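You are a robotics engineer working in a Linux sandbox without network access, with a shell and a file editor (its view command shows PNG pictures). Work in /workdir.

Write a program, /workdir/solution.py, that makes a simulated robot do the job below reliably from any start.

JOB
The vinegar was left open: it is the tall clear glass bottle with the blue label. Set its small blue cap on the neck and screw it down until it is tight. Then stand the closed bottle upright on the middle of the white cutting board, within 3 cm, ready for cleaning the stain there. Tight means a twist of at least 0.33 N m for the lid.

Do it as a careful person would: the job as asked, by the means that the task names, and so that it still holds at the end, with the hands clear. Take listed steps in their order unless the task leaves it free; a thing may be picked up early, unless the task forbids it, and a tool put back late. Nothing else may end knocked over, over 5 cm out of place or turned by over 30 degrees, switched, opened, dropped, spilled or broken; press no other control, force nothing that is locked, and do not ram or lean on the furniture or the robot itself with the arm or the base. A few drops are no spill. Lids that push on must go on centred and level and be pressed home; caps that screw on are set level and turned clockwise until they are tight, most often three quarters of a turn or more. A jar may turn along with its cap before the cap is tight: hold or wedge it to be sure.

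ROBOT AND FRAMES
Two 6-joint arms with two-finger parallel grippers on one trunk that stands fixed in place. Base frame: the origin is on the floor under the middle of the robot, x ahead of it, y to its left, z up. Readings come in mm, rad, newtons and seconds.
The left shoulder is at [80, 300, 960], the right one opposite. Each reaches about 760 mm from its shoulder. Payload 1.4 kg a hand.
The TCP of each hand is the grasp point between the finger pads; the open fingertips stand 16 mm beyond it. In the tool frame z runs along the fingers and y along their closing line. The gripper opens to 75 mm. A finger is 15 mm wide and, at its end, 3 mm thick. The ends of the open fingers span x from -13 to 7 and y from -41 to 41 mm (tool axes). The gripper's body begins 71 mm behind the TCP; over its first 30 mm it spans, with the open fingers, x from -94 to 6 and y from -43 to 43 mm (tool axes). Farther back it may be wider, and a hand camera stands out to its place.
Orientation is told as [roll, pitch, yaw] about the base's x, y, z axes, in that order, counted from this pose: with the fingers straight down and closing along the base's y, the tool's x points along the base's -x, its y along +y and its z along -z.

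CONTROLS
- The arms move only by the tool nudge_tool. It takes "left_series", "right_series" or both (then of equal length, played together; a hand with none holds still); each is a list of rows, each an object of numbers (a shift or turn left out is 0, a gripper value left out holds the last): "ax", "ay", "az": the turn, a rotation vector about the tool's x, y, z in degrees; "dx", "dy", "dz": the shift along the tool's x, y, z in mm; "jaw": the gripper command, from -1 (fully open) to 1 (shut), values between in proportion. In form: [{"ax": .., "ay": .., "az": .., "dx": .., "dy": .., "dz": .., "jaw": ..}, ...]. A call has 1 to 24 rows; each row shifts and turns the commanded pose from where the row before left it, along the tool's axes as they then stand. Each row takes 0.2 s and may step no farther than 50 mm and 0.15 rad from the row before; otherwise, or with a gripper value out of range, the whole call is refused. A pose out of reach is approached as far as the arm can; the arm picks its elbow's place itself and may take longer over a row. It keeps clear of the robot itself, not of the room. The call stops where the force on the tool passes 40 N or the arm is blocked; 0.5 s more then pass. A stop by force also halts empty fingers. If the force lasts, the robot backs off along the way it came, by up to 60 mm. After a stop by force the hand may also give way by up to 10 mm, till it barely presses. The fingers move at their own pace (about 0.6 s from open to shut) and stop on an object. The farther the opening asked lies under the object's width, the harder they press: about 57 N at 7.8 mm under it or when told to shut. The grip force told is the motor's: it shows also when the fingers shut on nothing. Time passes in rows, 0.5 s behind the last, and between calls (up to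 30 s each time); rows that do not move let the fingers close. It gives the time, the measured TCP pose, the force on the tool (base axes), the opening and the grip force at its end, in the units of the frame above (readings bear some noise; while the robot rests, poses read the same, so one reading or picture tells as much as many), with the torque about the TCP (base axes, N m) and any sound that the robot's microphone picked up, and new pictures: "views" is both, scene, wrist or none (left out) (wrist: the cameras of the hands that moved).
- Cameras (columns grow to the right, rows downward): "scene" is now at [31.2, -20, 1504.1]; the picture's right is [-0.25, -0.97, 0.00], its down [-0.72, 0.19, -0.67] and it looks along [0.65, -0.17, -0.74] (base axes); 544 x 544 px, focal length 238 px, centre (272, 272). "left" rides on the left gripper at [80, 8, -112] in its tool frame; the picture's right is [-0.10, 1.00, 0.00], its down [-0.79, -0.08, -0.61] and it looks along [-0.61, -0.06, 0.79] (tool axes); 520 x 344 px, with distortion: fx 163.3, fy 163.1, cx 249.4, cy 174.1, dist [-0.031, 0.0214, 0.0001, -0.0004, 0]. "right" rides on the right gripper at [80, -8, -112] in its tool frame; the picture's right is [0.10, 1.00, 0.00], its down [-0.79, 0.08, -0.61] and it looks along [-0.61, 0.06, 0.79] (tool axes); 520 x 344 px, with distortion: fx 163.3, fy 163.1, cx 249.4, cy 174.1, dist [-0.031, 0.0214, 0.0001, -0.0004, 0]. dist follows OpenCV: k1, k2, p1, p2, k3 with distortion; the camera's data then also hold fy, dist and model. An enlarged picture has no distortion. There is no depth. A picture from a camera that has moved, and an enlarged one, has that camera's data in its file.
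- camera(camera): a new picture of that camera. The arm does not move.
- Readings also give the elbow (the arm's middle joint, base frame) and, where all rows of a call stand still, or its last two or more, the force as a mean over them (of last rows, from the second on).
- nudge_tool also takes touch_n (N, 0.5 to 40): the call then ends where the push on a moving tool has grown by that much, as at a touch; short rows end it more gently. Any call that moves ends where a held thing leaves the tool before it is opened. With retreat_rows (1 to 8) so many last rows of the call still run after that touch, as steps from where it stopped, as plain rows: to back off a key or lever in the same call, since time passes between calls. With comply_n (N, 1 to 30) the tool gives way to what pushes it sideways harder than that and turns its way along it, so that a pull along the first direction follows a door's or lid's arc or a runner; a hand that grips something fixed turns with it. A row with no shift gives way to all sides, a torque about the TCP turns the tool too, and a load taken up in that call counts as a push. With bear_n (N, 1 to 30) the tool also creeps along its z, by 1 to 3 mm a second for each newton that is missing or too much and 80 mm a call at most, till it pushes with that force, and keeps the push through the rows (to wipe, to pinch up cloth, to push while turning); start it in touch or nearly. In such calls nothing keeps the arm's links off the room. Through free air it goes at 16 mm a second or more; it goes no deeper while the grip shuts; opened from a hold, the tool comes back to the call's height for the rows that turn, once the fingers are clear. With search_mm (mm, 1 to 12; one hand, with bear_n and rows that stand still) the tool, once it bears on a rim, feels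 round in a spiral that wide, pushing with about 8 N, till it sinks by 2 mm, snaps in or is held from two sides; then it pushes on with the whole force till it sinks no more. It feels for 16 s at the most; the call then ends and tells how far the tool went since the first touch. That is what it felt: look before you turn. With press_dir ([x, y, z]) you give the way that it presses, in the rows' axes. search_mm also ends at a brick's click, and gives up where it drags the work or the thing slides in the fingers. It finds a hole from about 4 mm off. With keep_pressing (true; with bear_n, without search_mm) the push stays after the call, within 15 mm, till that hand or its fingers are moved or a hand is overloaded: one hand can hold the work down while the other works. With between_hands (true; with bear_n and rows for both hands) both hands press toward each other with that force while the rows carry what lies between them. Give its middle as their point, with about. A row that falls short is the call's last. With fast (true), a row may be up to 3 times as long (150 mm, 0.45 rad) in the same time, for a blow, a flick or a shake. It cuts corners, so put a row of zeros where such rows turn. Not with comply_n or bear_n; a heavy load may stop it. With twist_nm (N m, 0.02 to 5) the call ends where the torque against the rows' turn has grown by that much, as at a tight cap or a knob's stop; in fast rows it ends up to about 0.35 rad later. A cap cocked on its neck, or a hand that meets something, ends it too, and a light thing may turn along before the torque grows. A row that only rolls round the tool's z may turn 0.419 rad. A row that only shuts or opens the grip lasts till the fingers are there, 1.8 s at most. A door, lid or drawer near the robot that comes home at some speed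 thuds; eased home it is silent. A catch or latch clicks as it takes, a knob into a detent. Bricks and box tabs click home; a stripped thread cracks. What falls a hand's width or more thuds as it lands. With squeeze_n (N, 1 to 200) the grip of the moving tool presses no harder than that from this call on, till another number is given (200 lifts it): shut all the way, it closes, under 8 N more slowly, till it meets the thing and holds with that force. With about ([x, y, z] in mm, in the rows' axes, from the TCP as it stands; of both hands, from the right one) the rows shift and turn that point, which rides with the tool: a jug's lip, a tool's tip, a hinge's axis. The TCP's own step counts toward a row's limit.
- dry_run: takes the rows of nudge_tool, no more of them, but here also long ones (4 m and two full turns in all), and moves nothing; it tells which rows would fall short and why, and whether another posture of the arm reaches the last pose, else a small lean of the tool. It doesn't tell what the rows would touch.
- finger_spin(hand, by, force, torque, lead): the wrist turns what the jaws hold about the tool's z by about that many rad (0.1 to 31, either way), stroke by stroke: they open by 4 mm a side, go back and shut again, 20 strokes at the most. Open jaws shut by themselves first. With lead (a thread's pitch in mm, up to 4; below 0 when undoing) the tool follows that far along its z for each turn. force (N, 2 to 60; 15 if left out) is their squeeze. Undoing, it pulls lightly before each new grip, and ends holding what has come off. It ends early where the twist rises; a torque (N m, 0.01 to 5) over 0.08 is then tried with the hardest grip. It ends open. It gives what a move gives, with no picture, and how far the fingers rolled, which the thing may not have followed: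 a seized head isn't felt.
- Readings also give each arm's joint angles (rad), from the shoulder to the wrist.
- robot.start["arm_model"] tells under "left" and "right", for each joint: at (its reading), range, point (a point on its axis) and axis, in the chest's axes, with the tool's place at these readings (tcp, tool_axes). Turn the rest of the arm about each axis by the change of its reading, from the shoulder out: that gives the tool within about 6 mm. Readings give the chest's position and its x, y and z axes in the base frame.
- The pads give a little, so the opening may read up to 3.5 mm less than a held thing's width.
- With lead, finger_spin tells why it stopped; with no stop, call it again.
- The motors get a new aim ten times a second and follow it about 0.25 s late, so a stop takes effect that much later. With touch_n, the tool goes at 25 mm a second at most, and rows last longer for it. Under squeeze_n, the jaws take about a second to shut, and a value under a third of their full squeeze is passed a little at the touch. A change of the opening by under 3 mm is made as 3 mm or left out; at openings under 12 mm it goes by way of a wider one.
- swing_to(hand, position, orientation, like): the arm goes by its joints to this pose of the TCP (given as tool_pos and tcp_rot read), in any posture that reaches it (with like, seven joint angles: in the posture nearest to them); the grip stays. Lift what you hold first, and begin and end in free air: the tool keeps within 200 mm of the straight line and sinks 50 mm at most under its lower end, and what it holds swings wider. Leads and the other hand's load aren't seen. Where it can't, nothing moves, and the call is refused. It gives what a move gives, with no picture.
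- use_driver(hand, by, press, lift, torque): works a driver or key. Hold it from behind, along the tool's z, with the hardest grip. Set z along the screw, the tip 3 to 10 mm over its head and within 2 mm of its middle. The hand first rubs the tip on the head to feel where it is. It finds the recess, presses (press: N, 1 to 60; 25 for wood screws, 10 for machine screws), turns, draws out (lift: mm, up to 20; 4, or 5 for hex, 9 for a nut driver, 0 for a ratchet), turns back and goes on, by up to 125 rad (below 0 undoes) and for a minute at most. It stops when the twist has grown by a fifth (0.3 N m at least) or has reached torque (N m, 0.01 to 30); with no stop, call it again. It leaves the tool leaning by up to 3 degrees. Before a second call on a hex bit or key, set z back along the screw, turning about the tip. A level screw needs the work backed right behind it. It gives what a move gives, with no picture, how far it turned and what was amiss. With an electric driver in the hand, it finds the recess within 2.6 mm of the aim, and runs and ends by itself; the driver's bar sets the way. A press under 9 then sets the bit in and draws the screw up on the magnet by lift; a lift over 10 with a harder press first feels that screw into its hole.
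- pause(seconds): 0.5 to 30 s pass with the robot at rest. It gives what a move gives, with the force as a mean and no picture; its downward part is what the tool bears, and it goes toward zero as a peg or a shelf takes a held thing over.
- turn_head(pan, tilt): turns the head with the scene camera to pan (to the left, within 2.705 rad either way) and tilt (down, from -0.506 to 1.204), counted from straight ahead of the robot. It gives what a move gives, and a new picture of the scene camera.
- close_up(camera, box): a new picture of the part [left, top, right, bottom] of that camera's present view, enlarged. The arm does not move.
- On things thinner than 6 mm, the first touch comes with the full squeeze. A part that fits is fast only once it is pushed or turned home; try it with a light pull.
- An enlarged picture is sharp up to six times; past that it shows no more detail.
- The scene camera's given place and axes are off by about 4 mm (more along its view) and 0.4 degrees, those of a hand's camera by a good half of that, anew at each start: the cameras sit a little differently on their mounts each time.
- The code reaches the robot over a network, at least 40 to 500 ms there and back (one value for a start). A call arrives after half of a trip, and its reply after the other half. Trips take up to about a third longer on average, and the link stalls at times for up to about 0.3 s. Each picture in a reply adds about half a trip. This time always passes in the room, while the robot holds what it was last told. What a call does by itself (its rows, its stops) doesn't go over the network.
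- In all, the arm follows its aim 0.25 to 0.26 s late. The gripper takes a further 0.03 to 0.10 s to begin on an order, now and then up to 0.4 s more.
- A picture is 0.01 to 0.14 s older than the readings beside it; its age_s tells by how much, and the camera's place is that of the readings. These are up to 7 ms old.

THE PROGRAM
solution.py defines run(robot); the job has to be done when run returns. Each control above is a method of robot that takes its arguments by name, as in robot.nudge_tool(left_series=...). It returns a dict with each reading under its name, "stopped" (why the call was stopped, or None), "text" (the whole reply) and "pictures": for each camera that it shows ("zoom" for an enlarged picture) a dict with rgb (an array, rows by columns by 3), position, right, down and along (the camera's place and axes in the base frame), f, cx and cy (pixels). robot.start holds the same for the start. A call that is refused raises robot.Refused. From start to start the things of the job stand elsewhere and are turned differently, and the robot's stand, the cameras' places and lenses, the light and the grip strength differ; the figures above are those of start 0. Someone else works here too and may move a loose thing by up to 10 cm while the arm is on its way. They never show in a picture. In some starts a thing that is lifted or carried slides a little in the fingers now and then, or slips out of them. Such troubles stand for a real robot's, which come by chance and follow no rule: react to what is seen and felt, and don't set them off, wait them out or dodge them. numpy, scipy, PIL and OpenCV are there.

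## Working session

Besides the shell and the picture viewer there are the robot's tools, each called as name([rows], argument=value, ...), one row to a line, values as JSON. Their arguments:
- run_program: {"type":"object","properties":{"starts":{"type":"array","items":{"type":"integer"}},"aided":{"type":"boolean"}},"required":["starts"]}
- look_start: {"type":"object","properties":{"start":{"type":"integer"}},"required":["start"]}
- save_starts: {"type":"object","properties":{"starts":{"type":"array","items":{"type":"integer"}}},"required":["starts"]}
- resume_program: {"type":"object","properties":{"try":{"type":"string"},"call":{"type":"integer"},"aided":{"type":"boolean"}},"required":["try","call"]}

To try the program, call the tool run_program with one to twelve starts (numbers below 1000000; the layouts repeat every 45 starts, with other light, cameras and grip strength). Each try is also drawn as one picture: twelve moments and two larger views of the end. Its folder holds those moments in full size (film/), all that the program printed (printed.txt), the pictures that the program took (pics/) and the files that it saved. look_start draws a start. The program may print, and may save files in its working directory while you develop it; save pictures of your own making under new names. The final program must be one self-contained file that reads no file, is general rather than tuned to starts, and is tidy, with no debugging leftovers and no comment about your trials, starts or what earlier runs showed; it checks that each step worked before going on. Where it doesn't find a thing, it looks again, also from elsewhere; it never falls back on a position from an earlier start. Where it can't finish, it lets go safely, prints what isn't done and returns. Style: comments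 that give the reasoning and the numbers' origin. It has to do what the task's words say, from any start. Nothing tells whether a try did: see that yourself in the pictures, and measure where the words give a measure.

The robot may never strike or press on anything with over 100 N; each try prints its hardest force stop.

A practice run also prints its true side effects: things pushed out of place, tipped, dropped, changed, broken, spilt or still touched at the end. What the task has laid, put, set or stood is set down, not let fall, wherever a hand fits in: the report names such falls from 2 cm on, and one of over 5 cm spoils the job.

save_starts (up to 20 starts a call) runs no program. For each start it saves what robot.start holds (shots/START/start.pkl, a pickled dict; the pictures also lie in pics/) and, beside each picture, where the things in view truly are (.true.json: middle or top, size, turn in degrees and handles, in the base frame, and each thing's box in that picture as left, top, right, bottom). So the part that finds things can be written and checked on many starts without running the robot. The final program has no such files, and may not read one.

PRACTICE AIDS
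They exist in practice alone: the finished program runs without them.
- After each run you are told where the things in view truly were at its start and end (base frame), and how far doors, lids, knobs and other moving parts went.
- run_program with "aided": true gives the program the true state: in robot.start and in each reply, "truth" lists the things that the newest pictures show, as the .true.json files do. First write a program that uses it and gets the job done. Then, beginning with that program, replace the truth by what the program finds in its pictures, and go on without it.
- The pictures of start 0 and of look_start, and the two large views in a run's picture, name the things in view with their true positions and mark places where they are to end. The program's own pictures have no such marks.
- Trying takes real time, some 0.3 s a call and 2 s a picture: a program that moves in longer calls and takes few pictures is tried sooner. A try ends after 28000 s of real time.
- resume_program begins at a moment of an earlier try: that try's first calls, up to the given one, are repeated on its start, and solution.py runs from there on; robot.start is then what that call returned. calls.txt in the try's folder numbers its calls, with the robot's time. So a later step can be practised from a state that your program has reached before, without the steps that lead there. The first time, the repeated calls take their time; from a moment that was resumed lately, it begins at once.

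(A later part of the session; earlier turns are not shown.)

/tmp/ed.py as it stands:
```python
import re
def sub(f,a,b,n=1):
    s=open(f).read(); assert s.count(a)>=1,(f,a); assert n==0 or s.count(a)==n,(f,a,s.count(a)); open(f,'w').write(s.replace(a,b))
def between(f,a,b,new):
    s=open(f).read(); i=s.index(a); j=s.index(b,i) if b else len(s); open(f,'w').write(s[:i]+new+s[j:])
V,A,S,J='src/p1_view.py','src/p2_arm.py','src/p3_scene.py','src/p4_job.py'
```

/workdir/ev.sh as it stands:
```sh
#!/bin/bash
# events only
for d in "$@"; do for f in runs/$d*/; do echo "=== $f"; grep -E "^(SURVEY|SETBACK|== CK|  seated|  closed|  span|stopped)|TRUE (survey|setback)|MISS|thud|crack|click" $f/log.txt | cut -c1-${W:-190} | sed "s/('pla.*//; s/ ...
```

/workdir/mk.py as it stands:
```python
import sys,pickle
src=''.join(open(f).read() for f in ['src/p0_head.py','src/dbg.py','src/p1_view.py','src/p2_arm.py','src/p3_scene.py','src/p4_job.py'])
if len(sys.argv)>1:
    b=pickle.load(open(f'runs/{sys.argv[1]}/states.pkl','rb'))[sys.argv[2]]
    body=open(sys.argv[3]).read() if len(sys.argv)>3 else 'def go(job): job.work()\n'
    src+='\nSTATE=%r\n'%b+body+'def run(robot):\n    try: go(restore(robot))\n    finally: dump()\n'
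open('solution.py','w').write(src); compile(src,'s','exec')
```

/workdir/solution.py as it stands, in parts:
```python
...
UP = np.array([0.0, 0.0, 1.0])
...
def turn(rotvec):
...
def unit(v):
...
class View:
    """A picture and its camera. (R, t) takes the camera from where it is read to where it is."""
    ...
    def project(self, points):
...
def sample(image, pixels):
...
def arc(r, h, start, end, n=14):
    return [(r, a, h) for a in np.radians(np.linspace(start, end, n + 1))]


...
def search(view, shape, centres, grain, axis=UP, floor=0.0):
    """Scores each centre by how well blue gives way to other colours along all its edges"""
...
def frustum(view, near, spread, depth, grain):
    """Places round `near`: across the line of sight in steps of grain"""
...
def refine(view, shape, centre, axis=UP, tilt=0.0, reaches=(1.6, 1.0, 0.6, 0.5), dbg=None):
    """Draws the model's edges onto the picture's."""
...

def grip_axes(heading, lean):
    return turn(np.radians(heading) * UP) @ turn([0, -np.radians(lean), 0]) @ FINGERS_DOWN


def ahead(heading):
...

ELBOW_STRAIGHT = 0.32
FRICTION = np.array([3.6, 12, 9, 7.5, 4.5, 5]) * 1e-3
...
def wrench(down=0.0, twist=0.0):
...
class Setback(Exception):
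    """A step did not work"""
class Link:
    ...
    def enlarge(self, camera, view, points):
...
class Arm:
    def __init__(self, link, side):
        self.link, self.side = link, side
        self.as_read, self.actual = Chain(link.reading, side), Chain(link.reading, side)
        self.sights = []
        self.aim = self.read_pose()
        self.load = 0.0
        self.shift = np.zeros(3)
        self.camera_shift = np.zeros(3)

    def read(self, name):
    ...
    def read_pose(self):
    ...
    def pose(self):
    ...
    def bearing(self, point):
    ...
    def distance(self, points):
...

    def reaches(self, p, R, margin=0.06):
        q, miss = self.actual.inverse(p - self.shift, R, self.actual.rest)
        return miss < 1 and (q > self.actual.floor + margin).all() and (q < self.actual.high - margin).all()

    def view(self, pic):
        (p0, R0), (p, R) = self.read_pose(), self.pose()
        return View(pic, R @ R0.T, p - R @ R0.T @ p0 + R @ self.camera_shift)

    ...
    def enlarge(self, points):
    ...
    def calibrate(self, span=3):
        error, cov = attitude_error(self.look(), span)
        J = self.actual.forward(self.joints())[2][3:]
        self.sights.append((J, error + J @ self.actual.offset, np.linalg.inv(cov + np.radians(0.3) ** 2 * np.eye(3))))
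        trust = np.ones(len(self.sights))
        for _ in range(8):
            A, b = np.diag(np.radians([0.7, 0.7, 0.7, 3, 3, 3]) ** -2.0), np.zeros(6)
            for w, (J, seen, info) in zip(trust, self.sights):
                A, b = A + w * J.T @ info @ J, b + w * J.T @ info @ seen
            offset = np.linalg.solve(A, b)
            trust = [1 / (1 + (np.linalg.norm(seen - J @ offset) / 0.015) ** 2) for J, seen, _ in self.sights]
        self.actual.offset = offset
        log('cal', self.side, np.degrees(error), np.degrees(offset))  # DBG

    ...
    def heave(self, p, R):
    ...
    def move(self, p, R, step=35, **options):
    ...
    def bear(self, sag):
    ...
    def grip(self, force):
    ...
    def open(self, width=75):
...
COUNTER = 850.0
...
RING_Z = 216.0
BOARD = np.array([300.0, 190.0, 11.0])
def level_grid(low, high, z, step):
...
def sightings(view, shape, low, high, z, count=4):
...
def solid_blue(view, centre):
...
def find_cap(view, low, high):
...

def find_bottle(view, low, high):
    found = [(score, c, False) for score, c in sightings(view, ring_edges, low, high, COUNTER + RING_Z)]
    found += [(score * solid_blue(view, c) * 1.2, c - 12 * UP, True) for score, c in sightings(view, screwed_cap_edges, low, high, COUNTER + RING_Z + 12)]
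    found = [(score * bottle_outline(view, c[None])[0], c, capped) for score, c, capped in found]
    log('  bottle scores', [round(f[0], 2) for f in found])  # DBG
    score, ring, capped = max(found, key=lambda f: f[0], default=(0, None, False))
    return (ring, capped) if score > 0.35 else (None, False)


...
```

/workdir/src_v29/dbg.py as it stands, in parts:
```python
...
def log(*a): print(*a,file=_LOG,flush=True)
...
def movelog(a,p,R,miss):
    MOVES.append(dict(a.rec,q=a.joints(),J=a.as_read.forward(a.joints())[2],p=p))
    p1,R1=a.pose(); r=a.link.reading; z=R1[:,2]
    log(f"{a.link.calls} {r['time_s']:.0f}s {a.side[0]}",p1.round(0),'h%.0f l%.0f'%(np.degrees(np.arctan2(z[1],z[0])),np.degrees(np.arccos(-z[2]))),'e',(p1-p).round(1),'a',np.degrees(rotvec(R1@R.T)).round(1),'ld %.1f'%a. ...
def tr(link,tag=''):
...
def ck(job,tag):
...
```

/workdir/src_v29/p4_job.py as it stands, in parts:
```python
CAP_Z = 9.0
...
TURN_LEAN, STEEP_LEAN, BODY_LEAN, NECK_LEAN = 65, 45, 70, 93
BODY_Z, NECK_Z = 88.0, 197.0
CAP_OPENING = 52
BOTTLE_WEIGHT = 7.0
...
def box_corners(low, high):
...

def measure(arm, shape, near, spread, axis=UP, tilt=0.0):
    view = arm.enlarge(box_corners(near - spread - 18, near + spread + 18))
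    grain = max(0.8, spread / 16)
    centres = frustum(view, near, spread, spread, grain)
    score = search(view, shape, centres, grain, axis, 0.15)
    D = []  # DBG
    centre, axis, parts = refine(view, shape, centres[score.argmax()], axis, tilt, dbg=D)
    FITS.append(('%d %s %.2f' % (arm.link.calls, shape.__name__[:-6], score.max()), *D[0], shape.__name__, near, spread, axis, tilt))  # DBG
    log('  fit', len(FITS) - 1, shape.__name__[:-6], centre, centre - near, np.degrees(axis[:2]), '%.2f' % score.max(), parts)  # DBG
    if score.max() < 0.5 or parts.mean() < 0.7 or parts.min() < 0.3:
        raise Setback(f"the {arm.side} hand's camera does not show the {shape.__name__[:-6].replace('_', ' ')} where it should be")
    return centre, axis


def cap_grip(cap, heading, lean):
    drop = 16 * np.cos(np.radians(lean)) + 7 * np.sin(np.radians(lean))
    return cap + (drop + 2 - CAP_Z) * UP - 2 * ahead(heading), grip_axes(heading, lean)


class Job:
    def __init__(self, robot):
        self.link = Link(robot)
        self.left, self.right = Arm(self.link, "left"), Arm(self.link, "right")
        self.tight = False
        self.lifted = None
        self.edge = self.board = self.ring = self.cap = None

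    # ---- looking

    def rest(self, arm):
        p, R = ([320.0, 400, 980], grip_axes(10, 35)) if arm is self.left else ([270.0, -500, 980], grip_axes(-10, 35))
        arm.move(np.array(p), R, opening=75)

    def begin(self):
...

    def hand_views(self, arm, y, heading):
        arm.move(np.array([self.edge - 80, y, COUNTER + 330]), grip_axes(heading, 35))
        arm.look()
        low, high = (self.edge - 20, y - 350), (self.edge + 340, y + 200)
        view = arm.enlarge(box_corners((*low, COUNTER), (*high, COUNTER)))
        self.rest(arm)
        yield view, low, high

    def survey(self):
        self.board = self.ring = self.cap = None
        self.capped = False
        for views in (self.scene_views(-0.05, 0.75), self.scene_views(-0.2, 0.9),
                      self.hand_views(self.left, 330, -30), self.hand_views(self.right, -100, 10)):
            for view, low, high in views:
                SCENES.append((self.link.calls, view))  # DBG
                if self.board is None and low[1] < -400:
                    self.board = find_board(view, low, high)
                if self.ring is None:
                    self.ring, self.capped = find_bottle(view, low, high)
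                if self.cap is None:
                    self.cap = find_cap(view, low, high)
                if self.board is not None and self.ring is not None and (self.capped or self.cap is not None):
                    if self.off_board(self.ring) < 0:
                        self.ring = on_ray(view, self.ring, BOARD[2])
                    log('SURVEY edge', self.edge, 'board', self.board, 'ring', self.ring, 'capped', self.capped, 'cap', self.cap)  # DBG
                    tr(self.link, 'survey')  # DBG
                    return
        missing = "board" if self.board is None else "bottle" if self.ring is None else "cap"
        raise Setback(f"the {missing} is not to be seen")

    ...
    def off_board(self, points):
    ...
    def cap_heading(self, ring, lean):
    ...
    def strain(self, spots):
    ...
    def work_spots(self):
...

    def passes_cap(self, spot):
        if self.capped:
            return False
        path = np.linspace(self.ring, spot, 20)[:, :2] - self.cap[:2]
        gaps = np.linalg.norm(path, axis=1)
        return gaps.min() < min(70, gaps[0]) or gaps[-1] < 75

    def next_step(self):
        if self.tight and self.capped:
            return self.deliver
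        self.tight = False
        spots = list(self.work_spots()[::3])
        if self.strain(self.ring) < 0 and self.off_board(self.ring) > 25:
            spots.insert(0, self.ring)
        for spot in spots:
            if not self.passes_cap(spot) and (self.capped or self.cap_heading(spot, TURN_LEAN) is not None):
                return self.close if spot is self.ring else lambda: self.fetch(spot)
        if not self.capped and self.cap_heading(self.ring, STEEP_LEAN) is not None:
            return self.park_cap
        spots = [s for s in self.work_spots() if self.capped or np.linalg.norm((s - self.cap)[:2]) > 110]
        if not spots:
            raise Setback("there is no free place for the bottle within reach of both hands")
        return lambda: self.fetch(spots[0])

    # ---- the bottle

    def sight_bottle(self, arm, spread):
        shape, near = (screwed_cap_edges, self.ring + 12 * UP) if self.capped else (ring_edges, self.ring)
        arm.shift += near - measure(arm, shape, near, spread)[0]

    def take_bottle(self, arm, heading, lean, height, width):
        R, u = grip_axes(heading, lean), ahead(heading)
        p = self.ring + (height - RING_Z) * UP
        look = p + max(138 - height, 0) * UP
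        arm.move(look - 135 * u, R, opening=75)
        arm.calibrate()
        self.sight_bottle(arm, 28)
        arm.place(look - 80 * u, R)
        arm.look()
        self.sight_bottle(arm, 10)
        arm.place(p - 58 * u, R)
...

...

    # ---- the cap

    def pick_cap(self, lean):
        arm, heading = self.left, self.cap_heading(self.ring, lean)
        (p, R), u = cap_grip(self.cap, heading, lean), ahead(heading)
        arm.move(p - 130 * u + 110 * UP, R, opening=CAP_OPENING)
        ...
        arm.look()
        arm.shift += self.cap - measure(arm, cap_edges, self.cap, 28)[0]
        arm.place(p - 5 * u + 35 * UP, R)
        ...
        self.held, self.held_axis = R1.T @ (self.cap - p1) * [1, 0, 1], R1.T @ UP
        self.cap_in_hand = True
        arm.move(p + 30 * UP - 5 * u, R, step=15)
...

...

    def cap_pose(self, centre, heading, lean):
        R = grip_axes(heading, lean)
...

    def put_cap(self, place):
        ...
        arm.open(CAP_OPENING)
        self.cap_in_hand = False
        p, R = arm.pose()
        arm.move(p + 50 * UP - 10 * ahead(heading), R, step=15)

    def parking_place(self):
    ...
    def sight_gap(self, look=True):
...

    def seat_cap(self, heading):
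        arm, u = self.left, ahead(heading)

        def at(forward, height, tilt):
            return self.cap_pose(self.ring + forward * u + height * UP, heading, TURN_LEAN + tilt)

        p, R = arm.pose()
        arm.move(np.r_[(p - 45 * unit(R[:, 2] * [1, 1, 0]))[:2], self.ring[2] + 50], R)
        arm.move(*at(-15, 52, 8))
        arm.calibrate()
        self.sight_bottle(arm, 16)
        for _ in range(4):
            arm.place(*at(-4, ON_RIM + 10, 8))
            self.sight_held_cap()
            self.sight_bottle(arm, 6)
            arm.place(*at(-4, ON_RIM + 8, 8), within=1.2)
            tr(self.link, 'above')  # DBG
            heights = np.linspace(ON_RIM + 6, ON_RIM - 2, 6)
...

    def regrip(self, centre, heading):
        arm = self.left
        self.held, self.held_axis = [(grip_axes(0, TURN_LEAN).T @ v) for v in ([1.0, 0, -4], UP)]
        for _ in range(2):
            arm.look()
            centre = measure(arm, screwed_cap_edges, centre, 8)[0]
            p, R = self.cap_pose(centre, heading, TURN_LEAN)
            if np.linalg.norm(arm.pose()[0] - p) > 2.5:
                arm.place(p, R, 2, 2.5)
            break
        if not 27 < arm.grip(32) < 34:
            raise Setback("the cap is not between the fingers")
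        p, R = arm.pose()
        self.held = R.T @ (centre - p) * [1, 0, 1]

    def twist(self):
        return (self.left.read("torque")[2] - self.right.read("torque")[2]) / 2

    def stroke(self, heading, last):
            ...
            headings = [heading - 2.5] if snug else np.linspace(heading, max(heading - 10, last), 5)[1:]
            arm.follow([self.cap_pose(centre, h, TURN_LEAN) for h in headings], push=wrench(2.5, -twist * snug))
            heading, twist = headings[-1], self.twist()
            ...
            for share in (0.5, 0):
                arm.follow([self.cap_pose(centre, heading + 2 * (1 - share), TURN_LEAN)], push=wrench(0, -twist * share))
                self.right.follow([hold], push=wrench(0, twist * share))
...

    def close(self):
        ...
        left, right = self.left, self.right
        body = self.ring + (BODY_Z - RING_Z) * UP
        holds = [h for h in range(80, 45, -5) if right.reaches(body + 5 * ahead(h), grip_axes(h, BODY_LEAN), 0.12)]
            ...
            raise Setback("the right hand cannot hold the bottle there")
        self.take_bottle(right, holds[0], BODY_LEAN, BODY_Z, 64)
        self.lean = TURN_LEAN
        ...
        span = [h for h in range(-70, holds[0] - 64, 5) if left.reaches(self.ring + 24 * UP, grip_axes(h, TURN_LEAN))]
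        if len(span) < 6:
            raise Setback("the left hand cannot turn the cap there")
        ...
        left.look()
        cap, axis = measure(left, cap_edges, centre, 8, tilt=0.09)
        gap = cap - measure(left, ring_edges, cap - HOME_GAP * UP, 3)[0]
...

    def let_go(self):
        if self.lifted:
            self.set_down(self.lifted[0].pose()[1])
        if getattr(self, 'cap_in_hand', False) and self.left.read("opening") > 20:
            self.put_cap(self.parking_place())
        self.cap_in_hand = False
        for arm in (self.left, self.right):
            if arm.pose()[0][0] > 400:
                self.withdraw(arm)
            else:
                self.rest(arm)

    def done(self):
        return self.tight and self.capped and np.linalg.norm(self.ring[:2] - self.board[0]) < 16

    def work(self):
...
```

```bash
cd /workdir; cat > /tmp/e1.py <<'E'
exec(open('/tmp/ed.py').read())
# --- arm
sub(A,'ELBOW_STRAIGHT = 0.32','ELBOW_STRAIGHT = 0.5')
sub(A,'''def grip_axes(''','''def finger_middle(view, p, R):
    """How far along the tool's y the picture shows the middle between the fingers, and how sure that is."""
    z, y = np.meshgrid(np.arange(-25, 13.0), np.arange(0, 65.05, 0.1), indexing="ij")
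    light = np.sqrt(cv2.GaussianBlur(view.rgb.mean(2), (0, 0), 0.7))
    a, b = [np.maximum(np.diff(sample(light, view.project(p + np.stack([7 + 0 * y, s * y, z], -1) @ R.T))), 0) for s in (1, -1)]
    shifts = np.arange(-120, 121)
    match = np.array([(a * np.roll(b, k, 1)).sum() for k in shifts]) / np.sqrt((a * a).sum() * (b * b).sum() + 1e-9)
    return 0.05 * shifts[match.argmax()], match.max()


def grip_axes(''')
sub(A,'''        self.camera_shift = np.zeros(3)
''','''        self.middles = []
''')
sub(A,'''        return View(pic, R @ R0.T, p - R @ R0.T @ p0 + R @ self.camera_shift)''','''        return View(pic, R @ R0.T, p - R @ R0.T @ p0 - R[:, 1] * np.median(self.middles or 0))''')
sub(A,'''        log('cal', self.side, np.degrees(error), np.degrees(offset))  # DBG''','''        middle, match = finger_middle(View(self.wide), *self.read_pose())
        if match > 0.65:
            self.middles.append(middle)
        log('cal', self.side, np.degrees(error), np.degrees(offset), 'mid %.2f %.2f' % (middle, match))  # DBG''')
sub(A,'def reaches(self, p, R, margin=0.06):','def reaches(self, p, R, margin=0.1):')
sub('src/dbg.py',"'o',a.read('opening'),","'o',a.read('opening'),'el %.2f'%a.read('joint angles')[3] if a.read('joint angles')[3]<0.75 else '',")
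# --- scene
between(S,'def find_bottle','    found = [(score * bottle_outline','''def find_bottle(view, low, high, may_be_capped):
    found = [(score, c, False) for score, c in sightings(view, ring_edges, low, high, COUNTER + RING_Z)]
    if may_be_capped:
        found += [(score * solid_blue(view, c) * 1.2, c - 12 * UP, True) for score, c in sightings(view, screwed_cap_edges, low, high, COUNTER + RING_Z + 12)]
''')
# --- job
between(J,'def measure(','def cap_grip','''def fit(arm, view, shape, centres, grain, axes, shifts, turns):
    score, axis = max(((search(view, shape, centres, grain, axis, 0.15), axis) for axis in axes), key=lambda s: s[0].max())
    D = []  # DBG
    centre, axis, parts = refine(view, shape, centres[score.argmax()], axis, shifts, turns, dbg=D)
    FITS.append(('%d %s %.2f' % (arm.link.calls, shape.__name__[:-6], score.max()), *D[0], shape.__name__, centres.mean(0), axis))  # DBG
    log('  fit', len(FITS) - 1, shape.__name__[:-6], centre, centre - centres.mean(0), np.degrees(axis[:2]), '%.2f' % score.max(), parts)  # DBG
    if score.max() < 0.5 or parts.mean() < 0.7 or np.sort(parts)[1] < 0.5:
        raise Setback(f"the {arm.side} hand's camera does not show the {shape.__name__[:-6].replace('_', ' ')} where it should be")
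    return centre, axis


def measure(arm, shape, near, spread, tilt=0.0):
    view = arm.enlarge(box_corners(near - spread - 18, near + spread + 18))
    grain = max(0.8, spread / 16)
    return fit(arm, view, shape, frustum(view, near, spread, spread, grain), grain, [UP], 20 * np.eye(3), tilt * np.eye(3)[:2])


''')
sub(J,'''        self.tight = False
        self.lifted = None
        self.edge = self.board = self.ring = self.cap = None
''','''        self.edge = self.board = self.ring = self.cap = None
        self.capped = self.seated = self.tight = False
        self.lifted = self.lean = self.held = self.held_axis = None
''')
sub(J,'''        arm.move(np.array(p), R, opening=75)
''','''        arm.move(np.array(p), R)
''')
between(J,'    def hand_views','    def survey','''    def hand_views(self, arm, y, heading):
        arm.move(np.array([self.edge - 70, y, COUNTER + 220]), grip_axes(heading, 25))
        arm.look()
        low, high = (self.edge - 20, y - 350), (self.edge + 340, y + 200)
        view = arm.enlarge(box_corners((*low, COUNTER), (*high, COUNTER + 250)))
        self.rest(arm)
        yield view, low, high

''')
sub(J,'self.ring, self.capped = find_bottle(view, low, high)','self.ring, self.capped = find_bottle(view, low, high, self.seated)')
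sub(J,'''                if self.cap is None:
                    self.cap = find_cap(view, low, high)
                if self.board is not None and self.ring is not None and (self.capped or self.cap is not None):
''','''                loose = not self.capped and self.lean is None
                if self.cap is None or not loose:
                    self.cap = find_cap(view, low, high) if loose else None
                if self.board is not None and self.ring is not None and (self.cap is not None or not loose):
''')
between(J,'    def passes_cap','    # ---- the bottle','''    def passes_cap(self, spot):
        if self.cap is None:
            return False
        path = np.linspace(self.ring, spot, 20)[:, :2] - self.cap[:2]
        gaps = np.linalg.norm(path, axis=1)
        return gaps.min() < min(70, gaps[0]) or gaps[-1] < 75

    def next_step(self):
        if self.tight and self.capped:
            return self.deliver
        self.tight = False
        workable = self.strain(self.ring) < 0 and self.off_board(self.ring) > 25
        if self.lean is not None:
            return self.close if workable and self.lean == TURN_LEAN else self.put_cap
        for spot in [self.ring] * bool(workable) + list(self.work_spots()[::3]):
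            if not self.passes_cap(spot) and (self.capped or self.cap_heading(spot, TURN_LEAN) is not None):
                return self.close if spot is self.ring else lambda: self.fetch(spot)
        if not self.capped and self.cap_heading(self.ring, STEEP_LEAN) is not None:
            return lambda: self.pick_cap(STEEP_LEAN) or self.put_cap()
        spots = [s for s in self.work_spots() if self.capped or np.linalg.norm((s - self.cap)[:2]) > 110]
        if not spots:
            raise Setback("there is no free place for the bottle within reach of both hands")
        return lambda: self.fetch(spots[0])

''')
between(J,'    def take_bottle','    # ---- the cap','''    def take_bottle(self, arm, headings, lean, height, width, slack=-5):
        p = self.ring + (height - RING_Z) * UP
        look = p + max(138 - height, 0) * UP

        def way_in():
            for heading in headings:
                if arm.reaches(p - slack * ahead(heading), grip_axes(heading, lean)):
                    return heading, grip_axes(heading, lean), ahead(heading)
            raise Setback(f"the bottle is out of the {arm.side} hand's reach")

        heading, R, u = way_in()
        arm.move(look - 135 * u, R, opening=75)
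        arm.calibrate()
        self.sight_bottle(arm, 32)
        heading, R, u = way_in()
        arm.place(look - 80 * u, R)
        arm.look()
        self.sight_bottle(arm, 10)
        arm.place(p - 58 * u, R)
        miss = arm.move(p + 2 * u, R, step=12)
        if np.linalg.norm(miss) > 14:
            raise Setback("the hand did not get round the bottle")
        if not width - 8 < arm.grip(60) < width + 8:
            raise Setback("the bottle is not between the fingers")
        arm.move(*arm.pose())
        tr(self.link, 'took bottle')  # DBG
        return heading

    def carry(self, arm, shift, rise, swing):
        (p, R), empty, width = arm.pose(), arm.load, arm.read("opening")
        arm.load += 0.85 * BOTTLE_WEIGHT

        def fly(point, axes, tolerance=np.inf):
            self.lifted = arm, empty, point, axes
            for _ in range(8):
                sag = -arm.heave(point, axes)[2]
                if sag < -30 or abs(arm.read("opening") - width) > 6:
                    raise Setback("the bottle slipped from the fingers")
                if tolerance < np.inf:
                    arm.bear(0.6 * np.clip(sag, -15, 15))
                if abs(sag) < tolerance:
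                    return
            raise Setback("the bottle does not follow the hand")

        fly(p + 15 * UP, R, 5)
        fly(p + rise * UP, R, 5)
        tr(self.link, 'lifted')  # DBG
        steps = int(np.linalg.norm(shift[:2]) / 35) + 1
        for s in np.arange(1, steps + 1) / steps:
            axes = turn(np.radians(s * swing) * UP) @ R
            fly(p + s * shift * [1, 1, 0] + rise * UP, axes, 7)
        tr(self.link, 'carried')  # DBG
        for height in np.linspace(rise - shift[2], -4, 4)[1:]:
            fly(p + shift + height * UP, axes)
        tr(self.link, 'lowered')  # DBG
        self.set_down()

    def set_down(self):
        (arm, empty, goal, R), self.lifted = self.lifted, None
        p, R1 = arm.pose()
        if p[2] - goal[2] > 30 or arm.read("opening") < 20:
            arm.open()
            arm.load = empty
            arm.heave(*arm.pose())
            return
        for arm.load in np.linspace(arm.load, empty, 5)[1:]:
            arm.heave(p - 2 * UP, R)
        arm.move(*arm.pose())
        tr(self.link, 'set down')  # DBG

    def withdraw(self, arm):
        p, R = arm.pose()
        if arm is self.left and self.lean is not None:
            arm.move(p + 35 * UP, R, step=10)
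        else:
            arm.open()
        p, R = arm.pose()
        back = -unit(R[:, 2] * [1, 1, 0])
        if p[0] > self.edge - 60:
            arm.move(p + 70 * back + 8 * UP, R, step=15)
            arm.move(p + 140 * back + max(COUNTER + 140 - p[2], 8) * UP, R)
        self.rest(arm)

    def fetch(self, spot):
        ck(self, 'fetch %s' % spot)  # DBG
        arm = min((self.left, self.right), key=lambda a: a.distance(self.ring) + 30 * (a is self.right))
        heading = self.take_bottle(arm, [arm.bearing(self.ring)], NECK_LEAN, NECK_Z, 29, slack=8)
        over = self.passes_cap(spot) or self.off_board(np.linspace(self.ring, spot, 20)).min() < 40
        self.carry(arm, spot - self.ring, 40 if over else 22, arm.bearing(spot) - heading)
        self.withdraw(arm)

    def deliver(self):
        ck(self, 'deliver')  # DBG
        goal = np.r_[self.board[0], COUNTER + BOARD[2] + RING_Z]
        heading = self.right.bearing(self.ring) + 10
        if not self.right.reaches(self.ring + (BODY_Z - RING_Z) * UP + 15 * ahead(heading), grip_axes(heading, BODY_LEAN)):
            return self.fetch(self.work_spots()[0])
        heading = self.take_bottle(self.right, [heading, heading - 10], BODY_LEAN, BODY_Z, 64)
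        self.carry(self.right, goal - self.ring, goal[2] - self.ring[2] + 24, self.right.bearing(goal) + 10 - heading)
        self.withdraw(self.right)

''')
between(J,'''        self.cap_in_hand = True''','    def cap_pose','''        self.lean = lean
        arm.move(p + 30 * UP - 5 * u, R, step=15)
        if arm.read("opening") < 27:
            raise Setback("the cap slipped out")
        tr(self.link, 'picked')  # DBG

    def sight_held_cap(self, shape):
        arm = self.left
        arm.look()
        p, R = arm.pose()
        near = p + R @ self.held
        view = arm.enlarge(box_corners(near - 24, near + 24))
        centres = near + level_grid((-8, -8), (8.1, 8.1), 0, 0.8).reshape(-1, 3) @ R.T[[0, 2, 1]]
        axes = R @ turn(np.outer(np.radians(np.arange(-12, 13, 4)), [0, 1, 0])) @ self.held_axis
        centre, axis = fit(arm, view, shape, centres, 0.8, axes, (R * [3, 0.5, 3]).T, 0.09 * R.T[1:2])
        self.held, self.held_axis = R.T @ (centre - p), R.T @ axis
        log('  held', self.held, self.held_axis)  # DBG

''')
sub(J,'''        arm, heading = self.left, self.cap_heading(self.ring, lean)
''','''        ck(self, 'pick')  # DBG
        arm, heading = self.left, self.cap_heading(self.ring, lean)
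''')
sub(J,'measure(arm, cap_edges, self.cap, 28)','measure(arm, cap_edges, self.cap, 32)')
between(J,'    def cap_pose','    def seat_cap','''    def cap_pose(self, centre, heading, tilt=0.0):
        R = grip_axes(heading, 0)
        R = grip_axes(heading, np.degrees(np.arctan2(-self.held_axis[0], -self.held_axis[2])) + tilt)
        return centre - R @ self.held, R

    def put_cap(self):
        arm = self.left
        place = np.array([self.edge + 85, max(self.ring[1] + 130, 270), COUNTER + CAP_Z])
        heading = arm.bearing(place)
        p, R = arm.pose()
        if p[2] > COUNTER + 70:
            arm.move(*self.cap_pose(place + 100 * UP, heading))
        arm.move(*self.cap_pose(place + 25 * UP, heading), step=25)
        arm.move(*self.cap_pose(place, heading), step=8)
        arm.move(*arm.pose(), push=wrench(down=1.2))
        arm.move(*arm.pose())
        arm.open(CAP_OPENING)
        self.lean = None
        p, R = arm.pose()
        arm.move(p + 50 * UP - 10 * ahead(heading), R, step=15)
        self.withdraw(arm)

''')
sub(J,"        R = grip_axes(heading, 0)\n","")
sub(J,'heading, TURN_LEAN + tilt)','heading, tilt)')
sub(J,'''        arm.move(np.r_[(p - 45 * unit(R[:, 2] * [1, 1, 0]))[:2], self.ring[2] + 50], R)
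''','''        arm.move(np.r_[(p - 45 * unit(R[:, 2] * [1, 1, 0]) * (p[0] > self.edge))[:2], self.ring[2] + 50], R)
''')
sub(J,'self.sight_bottle(arm, 16)','self.sight_bottle(arm, 24)')
sub(J,'''            self.sight_held_cap()
            self.sight_bottle(arm, 6)''','''            self.sight_held_cap(held_cap_edges)
            self.sight_bottle(arm, 6)''')
sub(J,'''            self.sight_held_cap()
            gap = self.sight_gap()
            tilt = np.degrees(np.linalg.norm((arm.pose()[1] @ self.held_axis)[:2]))
''','''            self.sight_held_cap(seated_cap_edges)
            p, R = arm.pose()
            gap = p + R @ self.held - measure(arm, ring_edges, self.ring, 7)[0]
            tilt = np.degrees(np.linalg.norm((R @ self.held_axis)[:2]))
''')
sub(J,'''                self.cap_in_hand = False
                return
            p, R = arm.pose()
''','''                self.lean, self.seated = None, True
                return
''')
between(J,'    def regrip','    def twist','''    def regrip(self, centre, heading):
        arm = self.left
        self.held, self.held_axis = [(grip_axes(0, TURN_LEAN).T @ v) for v in ([1.0, 0, -4], UP)]
        arm.look()
        centre = measure(arm, screwed_cap_edges, centre, 8)[0]
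        p, R = self.cap_pose(centre, heading)
        if np.linalg.norm(arm.pose()[0] - p) > 2.5:
            arm.place(p, R, 2, 2.5)
        if not 27 < arm.grip(32) < 34:
            raise Setback("the cap is not between the fingers")
        p, R = arm.pose()
        self.held = R.T @ (centre - p) * [1, 0, 1]

''')
sub(J,', h, TURN_LEAN) for',', h) for',2)
sub(J,'heading + 2 * (1 - share), TURN_LEAN)','heading + 2 * (1 - share))')
between(J,'        body = self.ring + (BODY_Z','        if len(span) < 6','''        hold = self.take_bottle(right, range(80, 45, -5), BODY_LEAN, BODY_Z, 64)
        if self.cap is not None:
            self.pick_cap(TURN_LEAN)
        span = [h for h in range(-70, hold - 64, 5) if left.reaches(self.ring + 24 * UP, grip_axes(h, TURN_LEAN), 0.15)]
''')
sub(J,'holds[0]','hold',0)
sub(J,"measure(left, cap_edges, centre, 8, tilt=0.09)","measure(left, cap_edges, centre, 8, tilt=0.09)")
between(J,'    def let_go','    def done','''    def let_go(self):
        if self.left.read("opening") < 27:
            self.lean = None
        steps = [self.set_down] * bool(self.lifted) + [lambda: self.withdraw(self.left), lambda: self.withdraw(self.right)]
        for step in steps:
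            for _ in range(2):
                try:
                    step()
                    break
                except Setback as setback:
                    log('SETBACK in let_go', setback)  # DBG
                    if step == self.set_down:
                        break

''')
E
python3 /tmp/e1.py && python3 mk.py && grep -n "cap_in_hand\|parking_place\|park_cap\|camera_shift" solution.py; sed -n '/def close/,/# ---- the whole/p' src/p4_job.py
```

```text
    def close(self):
        ck(self, 'close')  # DBG
        left, right = self.left, self.right
        hold = self.take_bottle(right, range(80, 45, -5), BODY_LEAN, BODY_Z, 64)
        if self.cap is not None:
            self.pick_cap(TURN_LEAN)
        span = [h for h in range(-70, hold - 64, 5) if left.reaches(self.ring + 24 * UP, grip_axes(h, TURN_LEAN), 0.15)]
        if len(span) < 6:
            raise Setback("the left hand cannot turn the cap there")
        first, last = span[-1], max(span[0], span[-1] - 70)
        log('  span', hold, first, last)  # DBG
        if self.capped:
            heading = first
            centre = self.ring + 13 * UP
            left.move(centre - 120 * ahead(first) + 30 * UP, grip_axes(first, TURN_LEAN), opening=48)
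            left.move(centre - 45 * ahead(first) + 10 * UP, grip_axes(first, TURN_LEAN))
            left.calibrate()
            self.sight_bottle(left, 28)
            left.place(centre + 4 * UP, grip_axes(first, TURN_LEAN), step=12)
            self.regrip(centre, first)
        else:
            heading = min(first, hold - 88)
            self.seat_cap(heading)
        ck(self, 'seated')  # DBG
        for _ in range(18):
            centre, heading, tight = self.stroke(heading, last)
            if tight:
                break
            left.follow([self.cap_pose(centre, h) for h in np.linspace(heading, first, 13)[1:]])
            heading = first
            self.regrip(centre, heading)
        else:
            raise Setback("the cap turns without getting tight")
        left.look()
        cap, axis = measure(left, cap_edges, centre, 8, tilt=0.09)
        gap = cap - measure(left, ring_edges, cap - HOME_GAP * UP, 3)[0]
        log('  closed?', gap, np.degrees(axis[:2]))  # DBG
        self.tight = True
        self.withdraw(left)
        self.withdraw(right)

    # ---- the whole
```

run_program(starts=[1,3,7,8,11,12,14,15], aided=true)

```text
start 1: the program ran to its end; ended at 293 s after 236 calls; force stops 0; side effects: none; picture: runs/030_start1/film.png
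truly, at the start (base frame, mm): condiment bottle middle [546.0, 32.0, 966.0], turned -79.0 degrees; board top [588.0, -198.0, 861.0], turned -101.0 degrees; lid middle [570.0, 180.0, 859.0], turned -90.0 degrees; plastic board middle [588.0, -198.0, 855.0], turned -101.0 degrees; top drawer unit drawer middle [773.0, -340.0, 726.0], slid to 0.0 (shut 0.0, open 663.0)
truly, at the end (base frame, mm): condiment bottle middle [595.0, -198.0, 977.0], turned -107.0 degrees; board top [588.0, -198.0, 861.0], turned -101.0 degrees
truly, parts that move: top drawer unit drawer slides from 0 (shut) to 663 (open) mm: 0 at the start, 0 to 0 on the way, 0 at the end; kettle switch turns from 0 (shut) to 14 (open) degrees: 0 at the start, 0 to 0 on the way, 0 at the end; right pot cupboard door turns from 0 (shut) to 108 (open) degrees: 0 at the start, 0 to 0 on the way, 0 at the end; second drawer unit drawer slides from 0 (shut) to 663 (open) mm: 0 at the start, 0 to 0 on the way, 0 at the end
Done

start 3: the program ran to its end; ended at 315 s after 275 calls; force stops 0; side effects: none; picture: runs/030_start3/film.png
truly, at the start (base frame, mm): condiment bottle middle [718.0, 47.0, 966.0], turned -41.0 degrees; board top [678.0, -205.0, 861.0], turned -112.0 degrees; lid middle [670.0, 230.0, 859.0], turned -90.0 degrees; plastic board middle [678.0, -205.0, 855.0], turned -112.0 degrees
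truly, at the end (base frame, mm): condiment bottle middle [675.0, -204.0, 977.0], turned -64.0 degrees; board top [678.0, -205.0, 861.0], turned -112.0 degrees
truly, parts that move: kettle switch turns from 0 (shut) to 14 (open) degrees: 0 at the start, 0 to 0 on the way, 0 at the end; right pot cupboard door turns from 0 (shut) to 108 (open) degrees: 0 at the start, 0 to 0 on the way, 0 at the end; top drawer unit drawer slides from 0 (shut) to 663 (open) mm: 0 at the start, 0 to 0 on the way, 0 at the end; second drawer unit drawer slides from 0 (shut) to 663 (open) mm: 0 at the start, 0 to 0 on the way, 0 at the end
Done

start 7: the program ran to its end; ended at 322 s after 230 calls; force stops 0; side effects: none; picture: runs/030_start7/film.png
truly, at the start (base frame, mm): condiment bottle middle [675.0, 30.0, 966.0], turned 140.0 degrees; board top [640.0, -180.0, 861.0], turned -90.0 degrees; lid middle [620.0, 180.0, 859.0], turned -90.0 degrees; plastic board middle [640.0, -180.0, 855.0], turned -90.0 degrees
truly, at the end (base frame, mm): condiment bottle middle [643.0, -175.0, 977.0], turned 119.0 degrees; board top [640.0, -180.0, 861.0], turned -90.0 degrees
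truly, parts that move: kettle switch turns from 0 (shut) to 14 (open) degrees: 0 at the start, 0 to 0 on the way, 0 at the end; right pot cupboard door turns from 0 (shut) to 108 (open) degrees: 0 at the start, 0 to 0 on the way, 0 at the end; top drawer unit drawer slides from 0 (shut) to 663 (open) mm: 0 at the start, 0 to 0 on the way, 0 at the end; second drawer unit drawer slides from 0 (shut) to 663 (open) mm: 0 at the start, 0 to 0 on the way, 0 at the end
Done

start 8: the program ran to its end; ended at 398 s after 320 calls; force stops 0; side effects: none; picture: runs/030_start8/film.png
truly, at the start (base frame, mm): condiment bottle middle [692.0, 127.0, 966.0], turned -19.0 degrees; board top [605.0, -254.0, 861.0], turned -102.0 degrees; plastic board middle [605.0, -254.0, 855.0], turned -102.0 degrees; lid middle [620.0, 180.0, 859.0], turned -90.0 degrees
truly, at the end (base frame, mm): condiment bottle middle [614.0, -254.0, 977.0], turned -60.0 degrees; board top [605.0, -254.0, 861.0], turned -102.0 degrees; plastic board middle [605.0, -254.0, 855.0], turned -102.0 degrees; lid middle [614.0, -254.0, 1089.0], turned -17.0 degrees
truly, parts that move: kettle switch turns from 0 (shut) to 14 (open) degrees: 0 at the start, 0 to 0 on the way, 0 at the end; right pot cupboard door turns from 0 (shut) to 108 (open) degrees: 0 at the start, 0 to 0 on the way, 0 at the end; left pot cupboard door turns from 0 (shut) to 108 (open) degrees: 0 at the start, 0 to 0 on the way, 0 at the end; top drawer unit drawer slides from 0 (shut) to 663 (open) mm: 0 at the start, 0 to 0 on the way, 0 at the end; second drawer unit drawer slides from 0 (shut) to 663 (open) mm: 0 at the start, 0 to 0 on the way, 0 at the end
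Done

start 11: the program ran to its end; ended at 225 s after 197 calls; force stops 0; side effects: none; picture: runs/030_start11/film.png
truly, at the start (base frame, mm): condiment bottle middle [598.0, 112.0, 966.0], turned -41.0 degrees; board top [610.0, -263.0, 861.0], turned 100.0 degrees; plastic board middle [610.0, -263.0, 855.0], turned 100.0 degrees; lid middle [620.0, 230.0, 859.0], turned -90.0 degrees
truly, at the end (base frame, mm): condiment bottle middle [610.0, -265.0, 977.0], turned -76.0 degrees; board top [610.0, -263.0, 861.0], turned 100.0 degrees; lid middle [610.0, -265.0, 1089.0], turned -40.0 degrees; plastic board middle [610.0, -263.0, 855.0], turned 100.0 degrees
truly, parts that move: top drawer unit drawer slides from 0 (shut) to 663 (open) mm: 0 at the start, 0 to 0 on the way, 0 at the end; kettle switch turns from 0 (shut) to 14 (open) degrees: 0 at the start, 0 to 0 on the way, 0 at the end; right pot cupboard door turns from 0 (shut) to 108 (open) degrees: 0 at the start, 0 to 0 on the way, 0 at the end; second drawer unit drawer slides from 0 (shut) to 663 (open) mm: 0 at the start, 0 to 0 on the way, 0 at the end
Done

start 12: the program ran to its end; ended at 299 s after 262 calls; force stops 0; side effects: none; picture: runs/030_start12/film.png
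truly, at the start (base frame, mm): condiment bottle middle [713.0, 36.0, 966.0], turned -173.0 degrees; board top [625.0, -252.0, 861.0], turned 78.0 degrees; plastic board middle [625.0, -252.0, 855.0], turned 78.0 degrees; lid middle [620.0, 130.0, 859.0], turned -90.0 degrees
truly, at the end (base frame, mm): condiment bottle middle [635.0, -247.0, 977.0], turned 151.0 degrees; board top [625.0, -252.0, 861.0], turned 78.0 degrees; plastic board middle [625.0, -252.0, 855.0], turned 78.0 degrees
truly, parts that move: kettle switch turns from 0 (shut) to 14 (open) degrees: 0 at the start, 0 to 0 on the way, 0 at the end; right pot cupboard door turns from 0 (shut) to 108 (open) degrees: 0 at the start, 0 to 0 on the way, 0 at the end; top drawer unit drawer slides from 0 (shut) to 663 (open) mm: 0 at the start, 0 to 0 on the way, 0 at the end; second drawer unit drawer slides from 0 (shut) to 663 (open) mm: 0 at the start, 0 to 0 on the way, 0 at the end
Done

start 14: the program ran to its end; ended at 463 s after 296 calls; force stops 0; side effects: none; picture: runs/030_start14/film.png
truly, at the start (base frame, mm): condiment bottle middle [719.0, 34.0, 966.0], turned -21.0 degrees; board top [608.0, -230.0, 861.0], turned 75.0 degrees; plastic board middle [608.0, -230.0, 855.0], turned 75.0 degrees; lid middle [620.0, 130.0, 859.0], turned -90.0 degrees
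truly, at the end (base frame, mm): condiment bottle middle [615.0, -232.0, 977.0], turned -58.0 degrees; board top [608.0, -230.0, 861.0], turned 75.0 degrees
truly, parts that move: kettle switch turns from 0 (shut) to 14 (open) degrees: 0 at the start, 0 to 0 on the way, 0 at the end; right pot cupboard door turns from 0 (shut) to 108 (open) degrees: 0 at the start, 0 to 0 on the way, 0 at the end; top drawer unit drawer slides from 0 (shut) to 663 (open) mm: 0 at the start, 0 to 0 on the way, 0 at the end; second drawer unit drawer slides from 0 (shut) to 663 (open) mm: 0 at the start, 0 to 0 on the way, 0 at the end
Done

start 15: the program ran to its end; ended at 254 s after 220 calls; force stops 0; side effects: none; picture: runs/030_start15/film.png
truly, at the start (base frame, mm): condiment bottle middle [534.0, 102.0, 966.0], turned -79.0 degrees; board top [605.0, -138.0, 861.0], turned 93.0 degrees; lid middle [570.0, 180.0, 859.0], turned -90.0 degrees; plastic board middle [605.0, -138.0, 855.0], turned 93.0 degrees; top drawer unit drawer middle [773.0, -340.0, 726.0], slid to 0.0 (shut 0.0, open 663.0); left pot cupboard door middle [489.0, 409.0, 460.0], turned to 0.0 degrees (shut 0.0, open 108.0)
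truly, at the end (base frame, mm): condiment bottle middle [613.0, -138.0, 977.0], turned -100.0 degrees; board top [605.0, -138.0, 861.0], turned 93.0 degrees
truly, parts that move: top drawer unit drawer slides from 0 (shut) to 663 (open) mm: 0 at the start, 0 to 0 on the way, 0 at the end; left pot cupboard door turns from 0 (shut) to 108 (open) degrees: 0 at the start, 0 to 0 on the way, 0 at the end; kettle switch turns from 0 (shut) to 14 (open) degrees: 0 at the start, 0 to 0 on the way, 0 at the end; right pot cupboard door turns from 0 (shut) to 108 (open) degrees: 0 at the start, 0 to 0 on the way, 0 at the end
Done
```

```bash
cd /workdir; ./ev.sh 030 | grep -v -E "SURVEY|TRUE survey" | cut -c1-150
```

```text
=== runs/030_start1/
== CK close call 16
== CK pick call 27
  span 80 15 -55
SETBACK the left hand's camera does not show the ring where it should be
   TRUE setback ('con', [546.0, 32.0, 967.0], -80.0, 0) ('lid', [547.0, 32.0, 1082.0], -98.0, 8) 
== CK setback call 59
SETBACK in let_go the left hand cannot reach [ 542.   35. 1095.]
SETBACK in let_go the left hand cannot reach [ 542.   35. 1095.]
== CK close call 67
  span 80 15 -55
  seated? [ 0.2  -0.22 14.73] 0.6097931977387129
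== CK seated call 99
  closed? [ 0.28 -0.22 11.12] [ 2.32 -1.52]
== CK deliver call 193
=== runs/030_start11/
== CK close call 16
== CK pick call 29
  span 80 15 -55
  seated? [ 1.8  -0.55 15.07] 0.8435673253709821
== CK seated call 60
  closed? [ 0.07  0.41 11.7 ] [0.38 0.71]
== CK deliver call 148
=== runs/030_start12/
== CK fetch [ 570.   28. 1066.] call 16
SETBACK the bottle slipped from the fingers
   TRUE setback ('con', [713.0, 36.0, 966.0], -173.0, 0) ('lid', [620.0, 130.0, 859.0], -90.0, 0) 
== CK setback call 30
== CK fetch [ 570.   28. 1066.] call 42
== CK close call 84
== CK pick call 95
  span 80 15 -55
  seated? [ 0.97 -0.32 14.53] 0.6595436968476226
== CK seated call 128
137 155s l [ 562.   28. 1079.] h14 l60 e [-1.6  1.6 -6.2] a [ 0.1 -0.3 -0.7] ld 0.0 Fz 2.3 Tz -0.04 o 48.2 el 0.51 MISS 5 
  closed? [ 0.83  0.24 11.38] [1.23 0.92]
== CK deliver call 217
=== runs/030_start14/
== CK fetch [ 576.   20. 1066.] call 16
== CK close call 57
== CK pick call 69
  span 80 10 -60
  seated? [ 1.11 -0.3  14.23] 0.8034168141695138
== CK seated call 103
  closed? [ 0.5   0.26 11.55] [0.55 0.66]
== CK deliver call 193
stopped (right hand): the held thing left the tool; the commanded pose is now the measured one
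SETBACK the right hand was stopped: stopped (right hand): the held thing left the tool; the commanded pose is now the measured one
   TRUE setback ('con', [577.0, 18.0, 967.0], -35.0, 0) ('lid', [576.0, 18.0, 1078.0], -11.0, 0) 
== CK setback call 212
== CK deliver call 224
stopped (right hand): the held thing left the tool; the commanded pose is now the measured one
SETBACK the right hand was stopped: stopped (right hand): the held thing left the tool; the commanded pose is now the measured one
   TRUE setback ('con', [578.0, 12.0, 967.0], -34.0, 0) ('lid', [578.0, 13.0, 1078.0], -10.0, 1) 
== CK setback call 242
== CK deliver call 254
=== runs/030_start15/
== CK fetch [ 580.   92. 1066.] call 16
== CK close call 53
== CK pick call 65
  span 80 15 -55
  seated? [ 1.18 -0.22 14.87] 0.19421153181511794
== CK seated call 96
  closed? [ 0.84  0.37 11.84] [0.33 0.88]
== CK deliver call 178
=== runs/030_start3/
== CK fetch [ 616.   84. 1066.] call 16
== CK close call 58
== CK pick call 69
  span 60 -5 -60
  seated? [ 0.9  -0.66 14.72] 0.17144830248395235
== CK seated call 100
SETBACK the left hand's camera does not show the screwed cap where it should be
   TRUE setback ('con', [616.0, 80.0, 966.0], -37.0, 0) ('lid', [616.0, 80.0, 1080.0], 156.0, 0) 
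== CK setback call 125
== CK close call 137
  span 60 -5 -60
== CK seated call 157
  closed? [ 0.14 -0.3  11.21] [ 2.06 -0.75]
== CK deliver call 229
=== runs/030_start7/
== CK fetch [ 596.   84. 1066.] call 16
== CK close call 56
== CK pick call 69
  span 70 5 -65
  seated? [ 1.73 -0.46 15.05] 1.3474337676321955
== CK seated call 102
  closed? [ 0.2   0.23 11.39] [0.95 0.32]
== CK deliver call 187
=== runs/030_start8/
== CK pick call 16
== CK fetch [ 596.   84. 1066.] call 43
== CK close call 85
== CK pick call 96
  span 80 15 -55
  seated? [ 2.3  -0.35 14.75] 0.44116575255800927
== CK seated call 128
  closed? [ 0.51  0.25 11.66] [0.97 0.81]
== CK deliver call 213
stopped (right hand): the held thing left the tool; the commanded pose is now the measured one
SETBACK the right hand was stopped: stopped (right hand): the held thing left the tool; the commanded pose is now the measured one
   TRUE setback ('con', [586.0, 70.0, 967.0], -36.0, 0) ('lid', [586.0, 70.0, 1078.0], 7.0, 0) 
== CK setback call 229
== CK deliver call 241
stopped (right hand): the held thing left the tool; the commanded pose is now the measured one
SETBACK the right hand was stopped: stopped (right hand): the held thing left the tool; the commanded pose is now the measured one
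   TRUE setback ('con', [585.0, 68.0, 967.0], -30.0, 0) ('lid', [585.0, 68.0, 1078.0], 12.0, 0) 
== CK setback call 259
== CK deliver call 271
```

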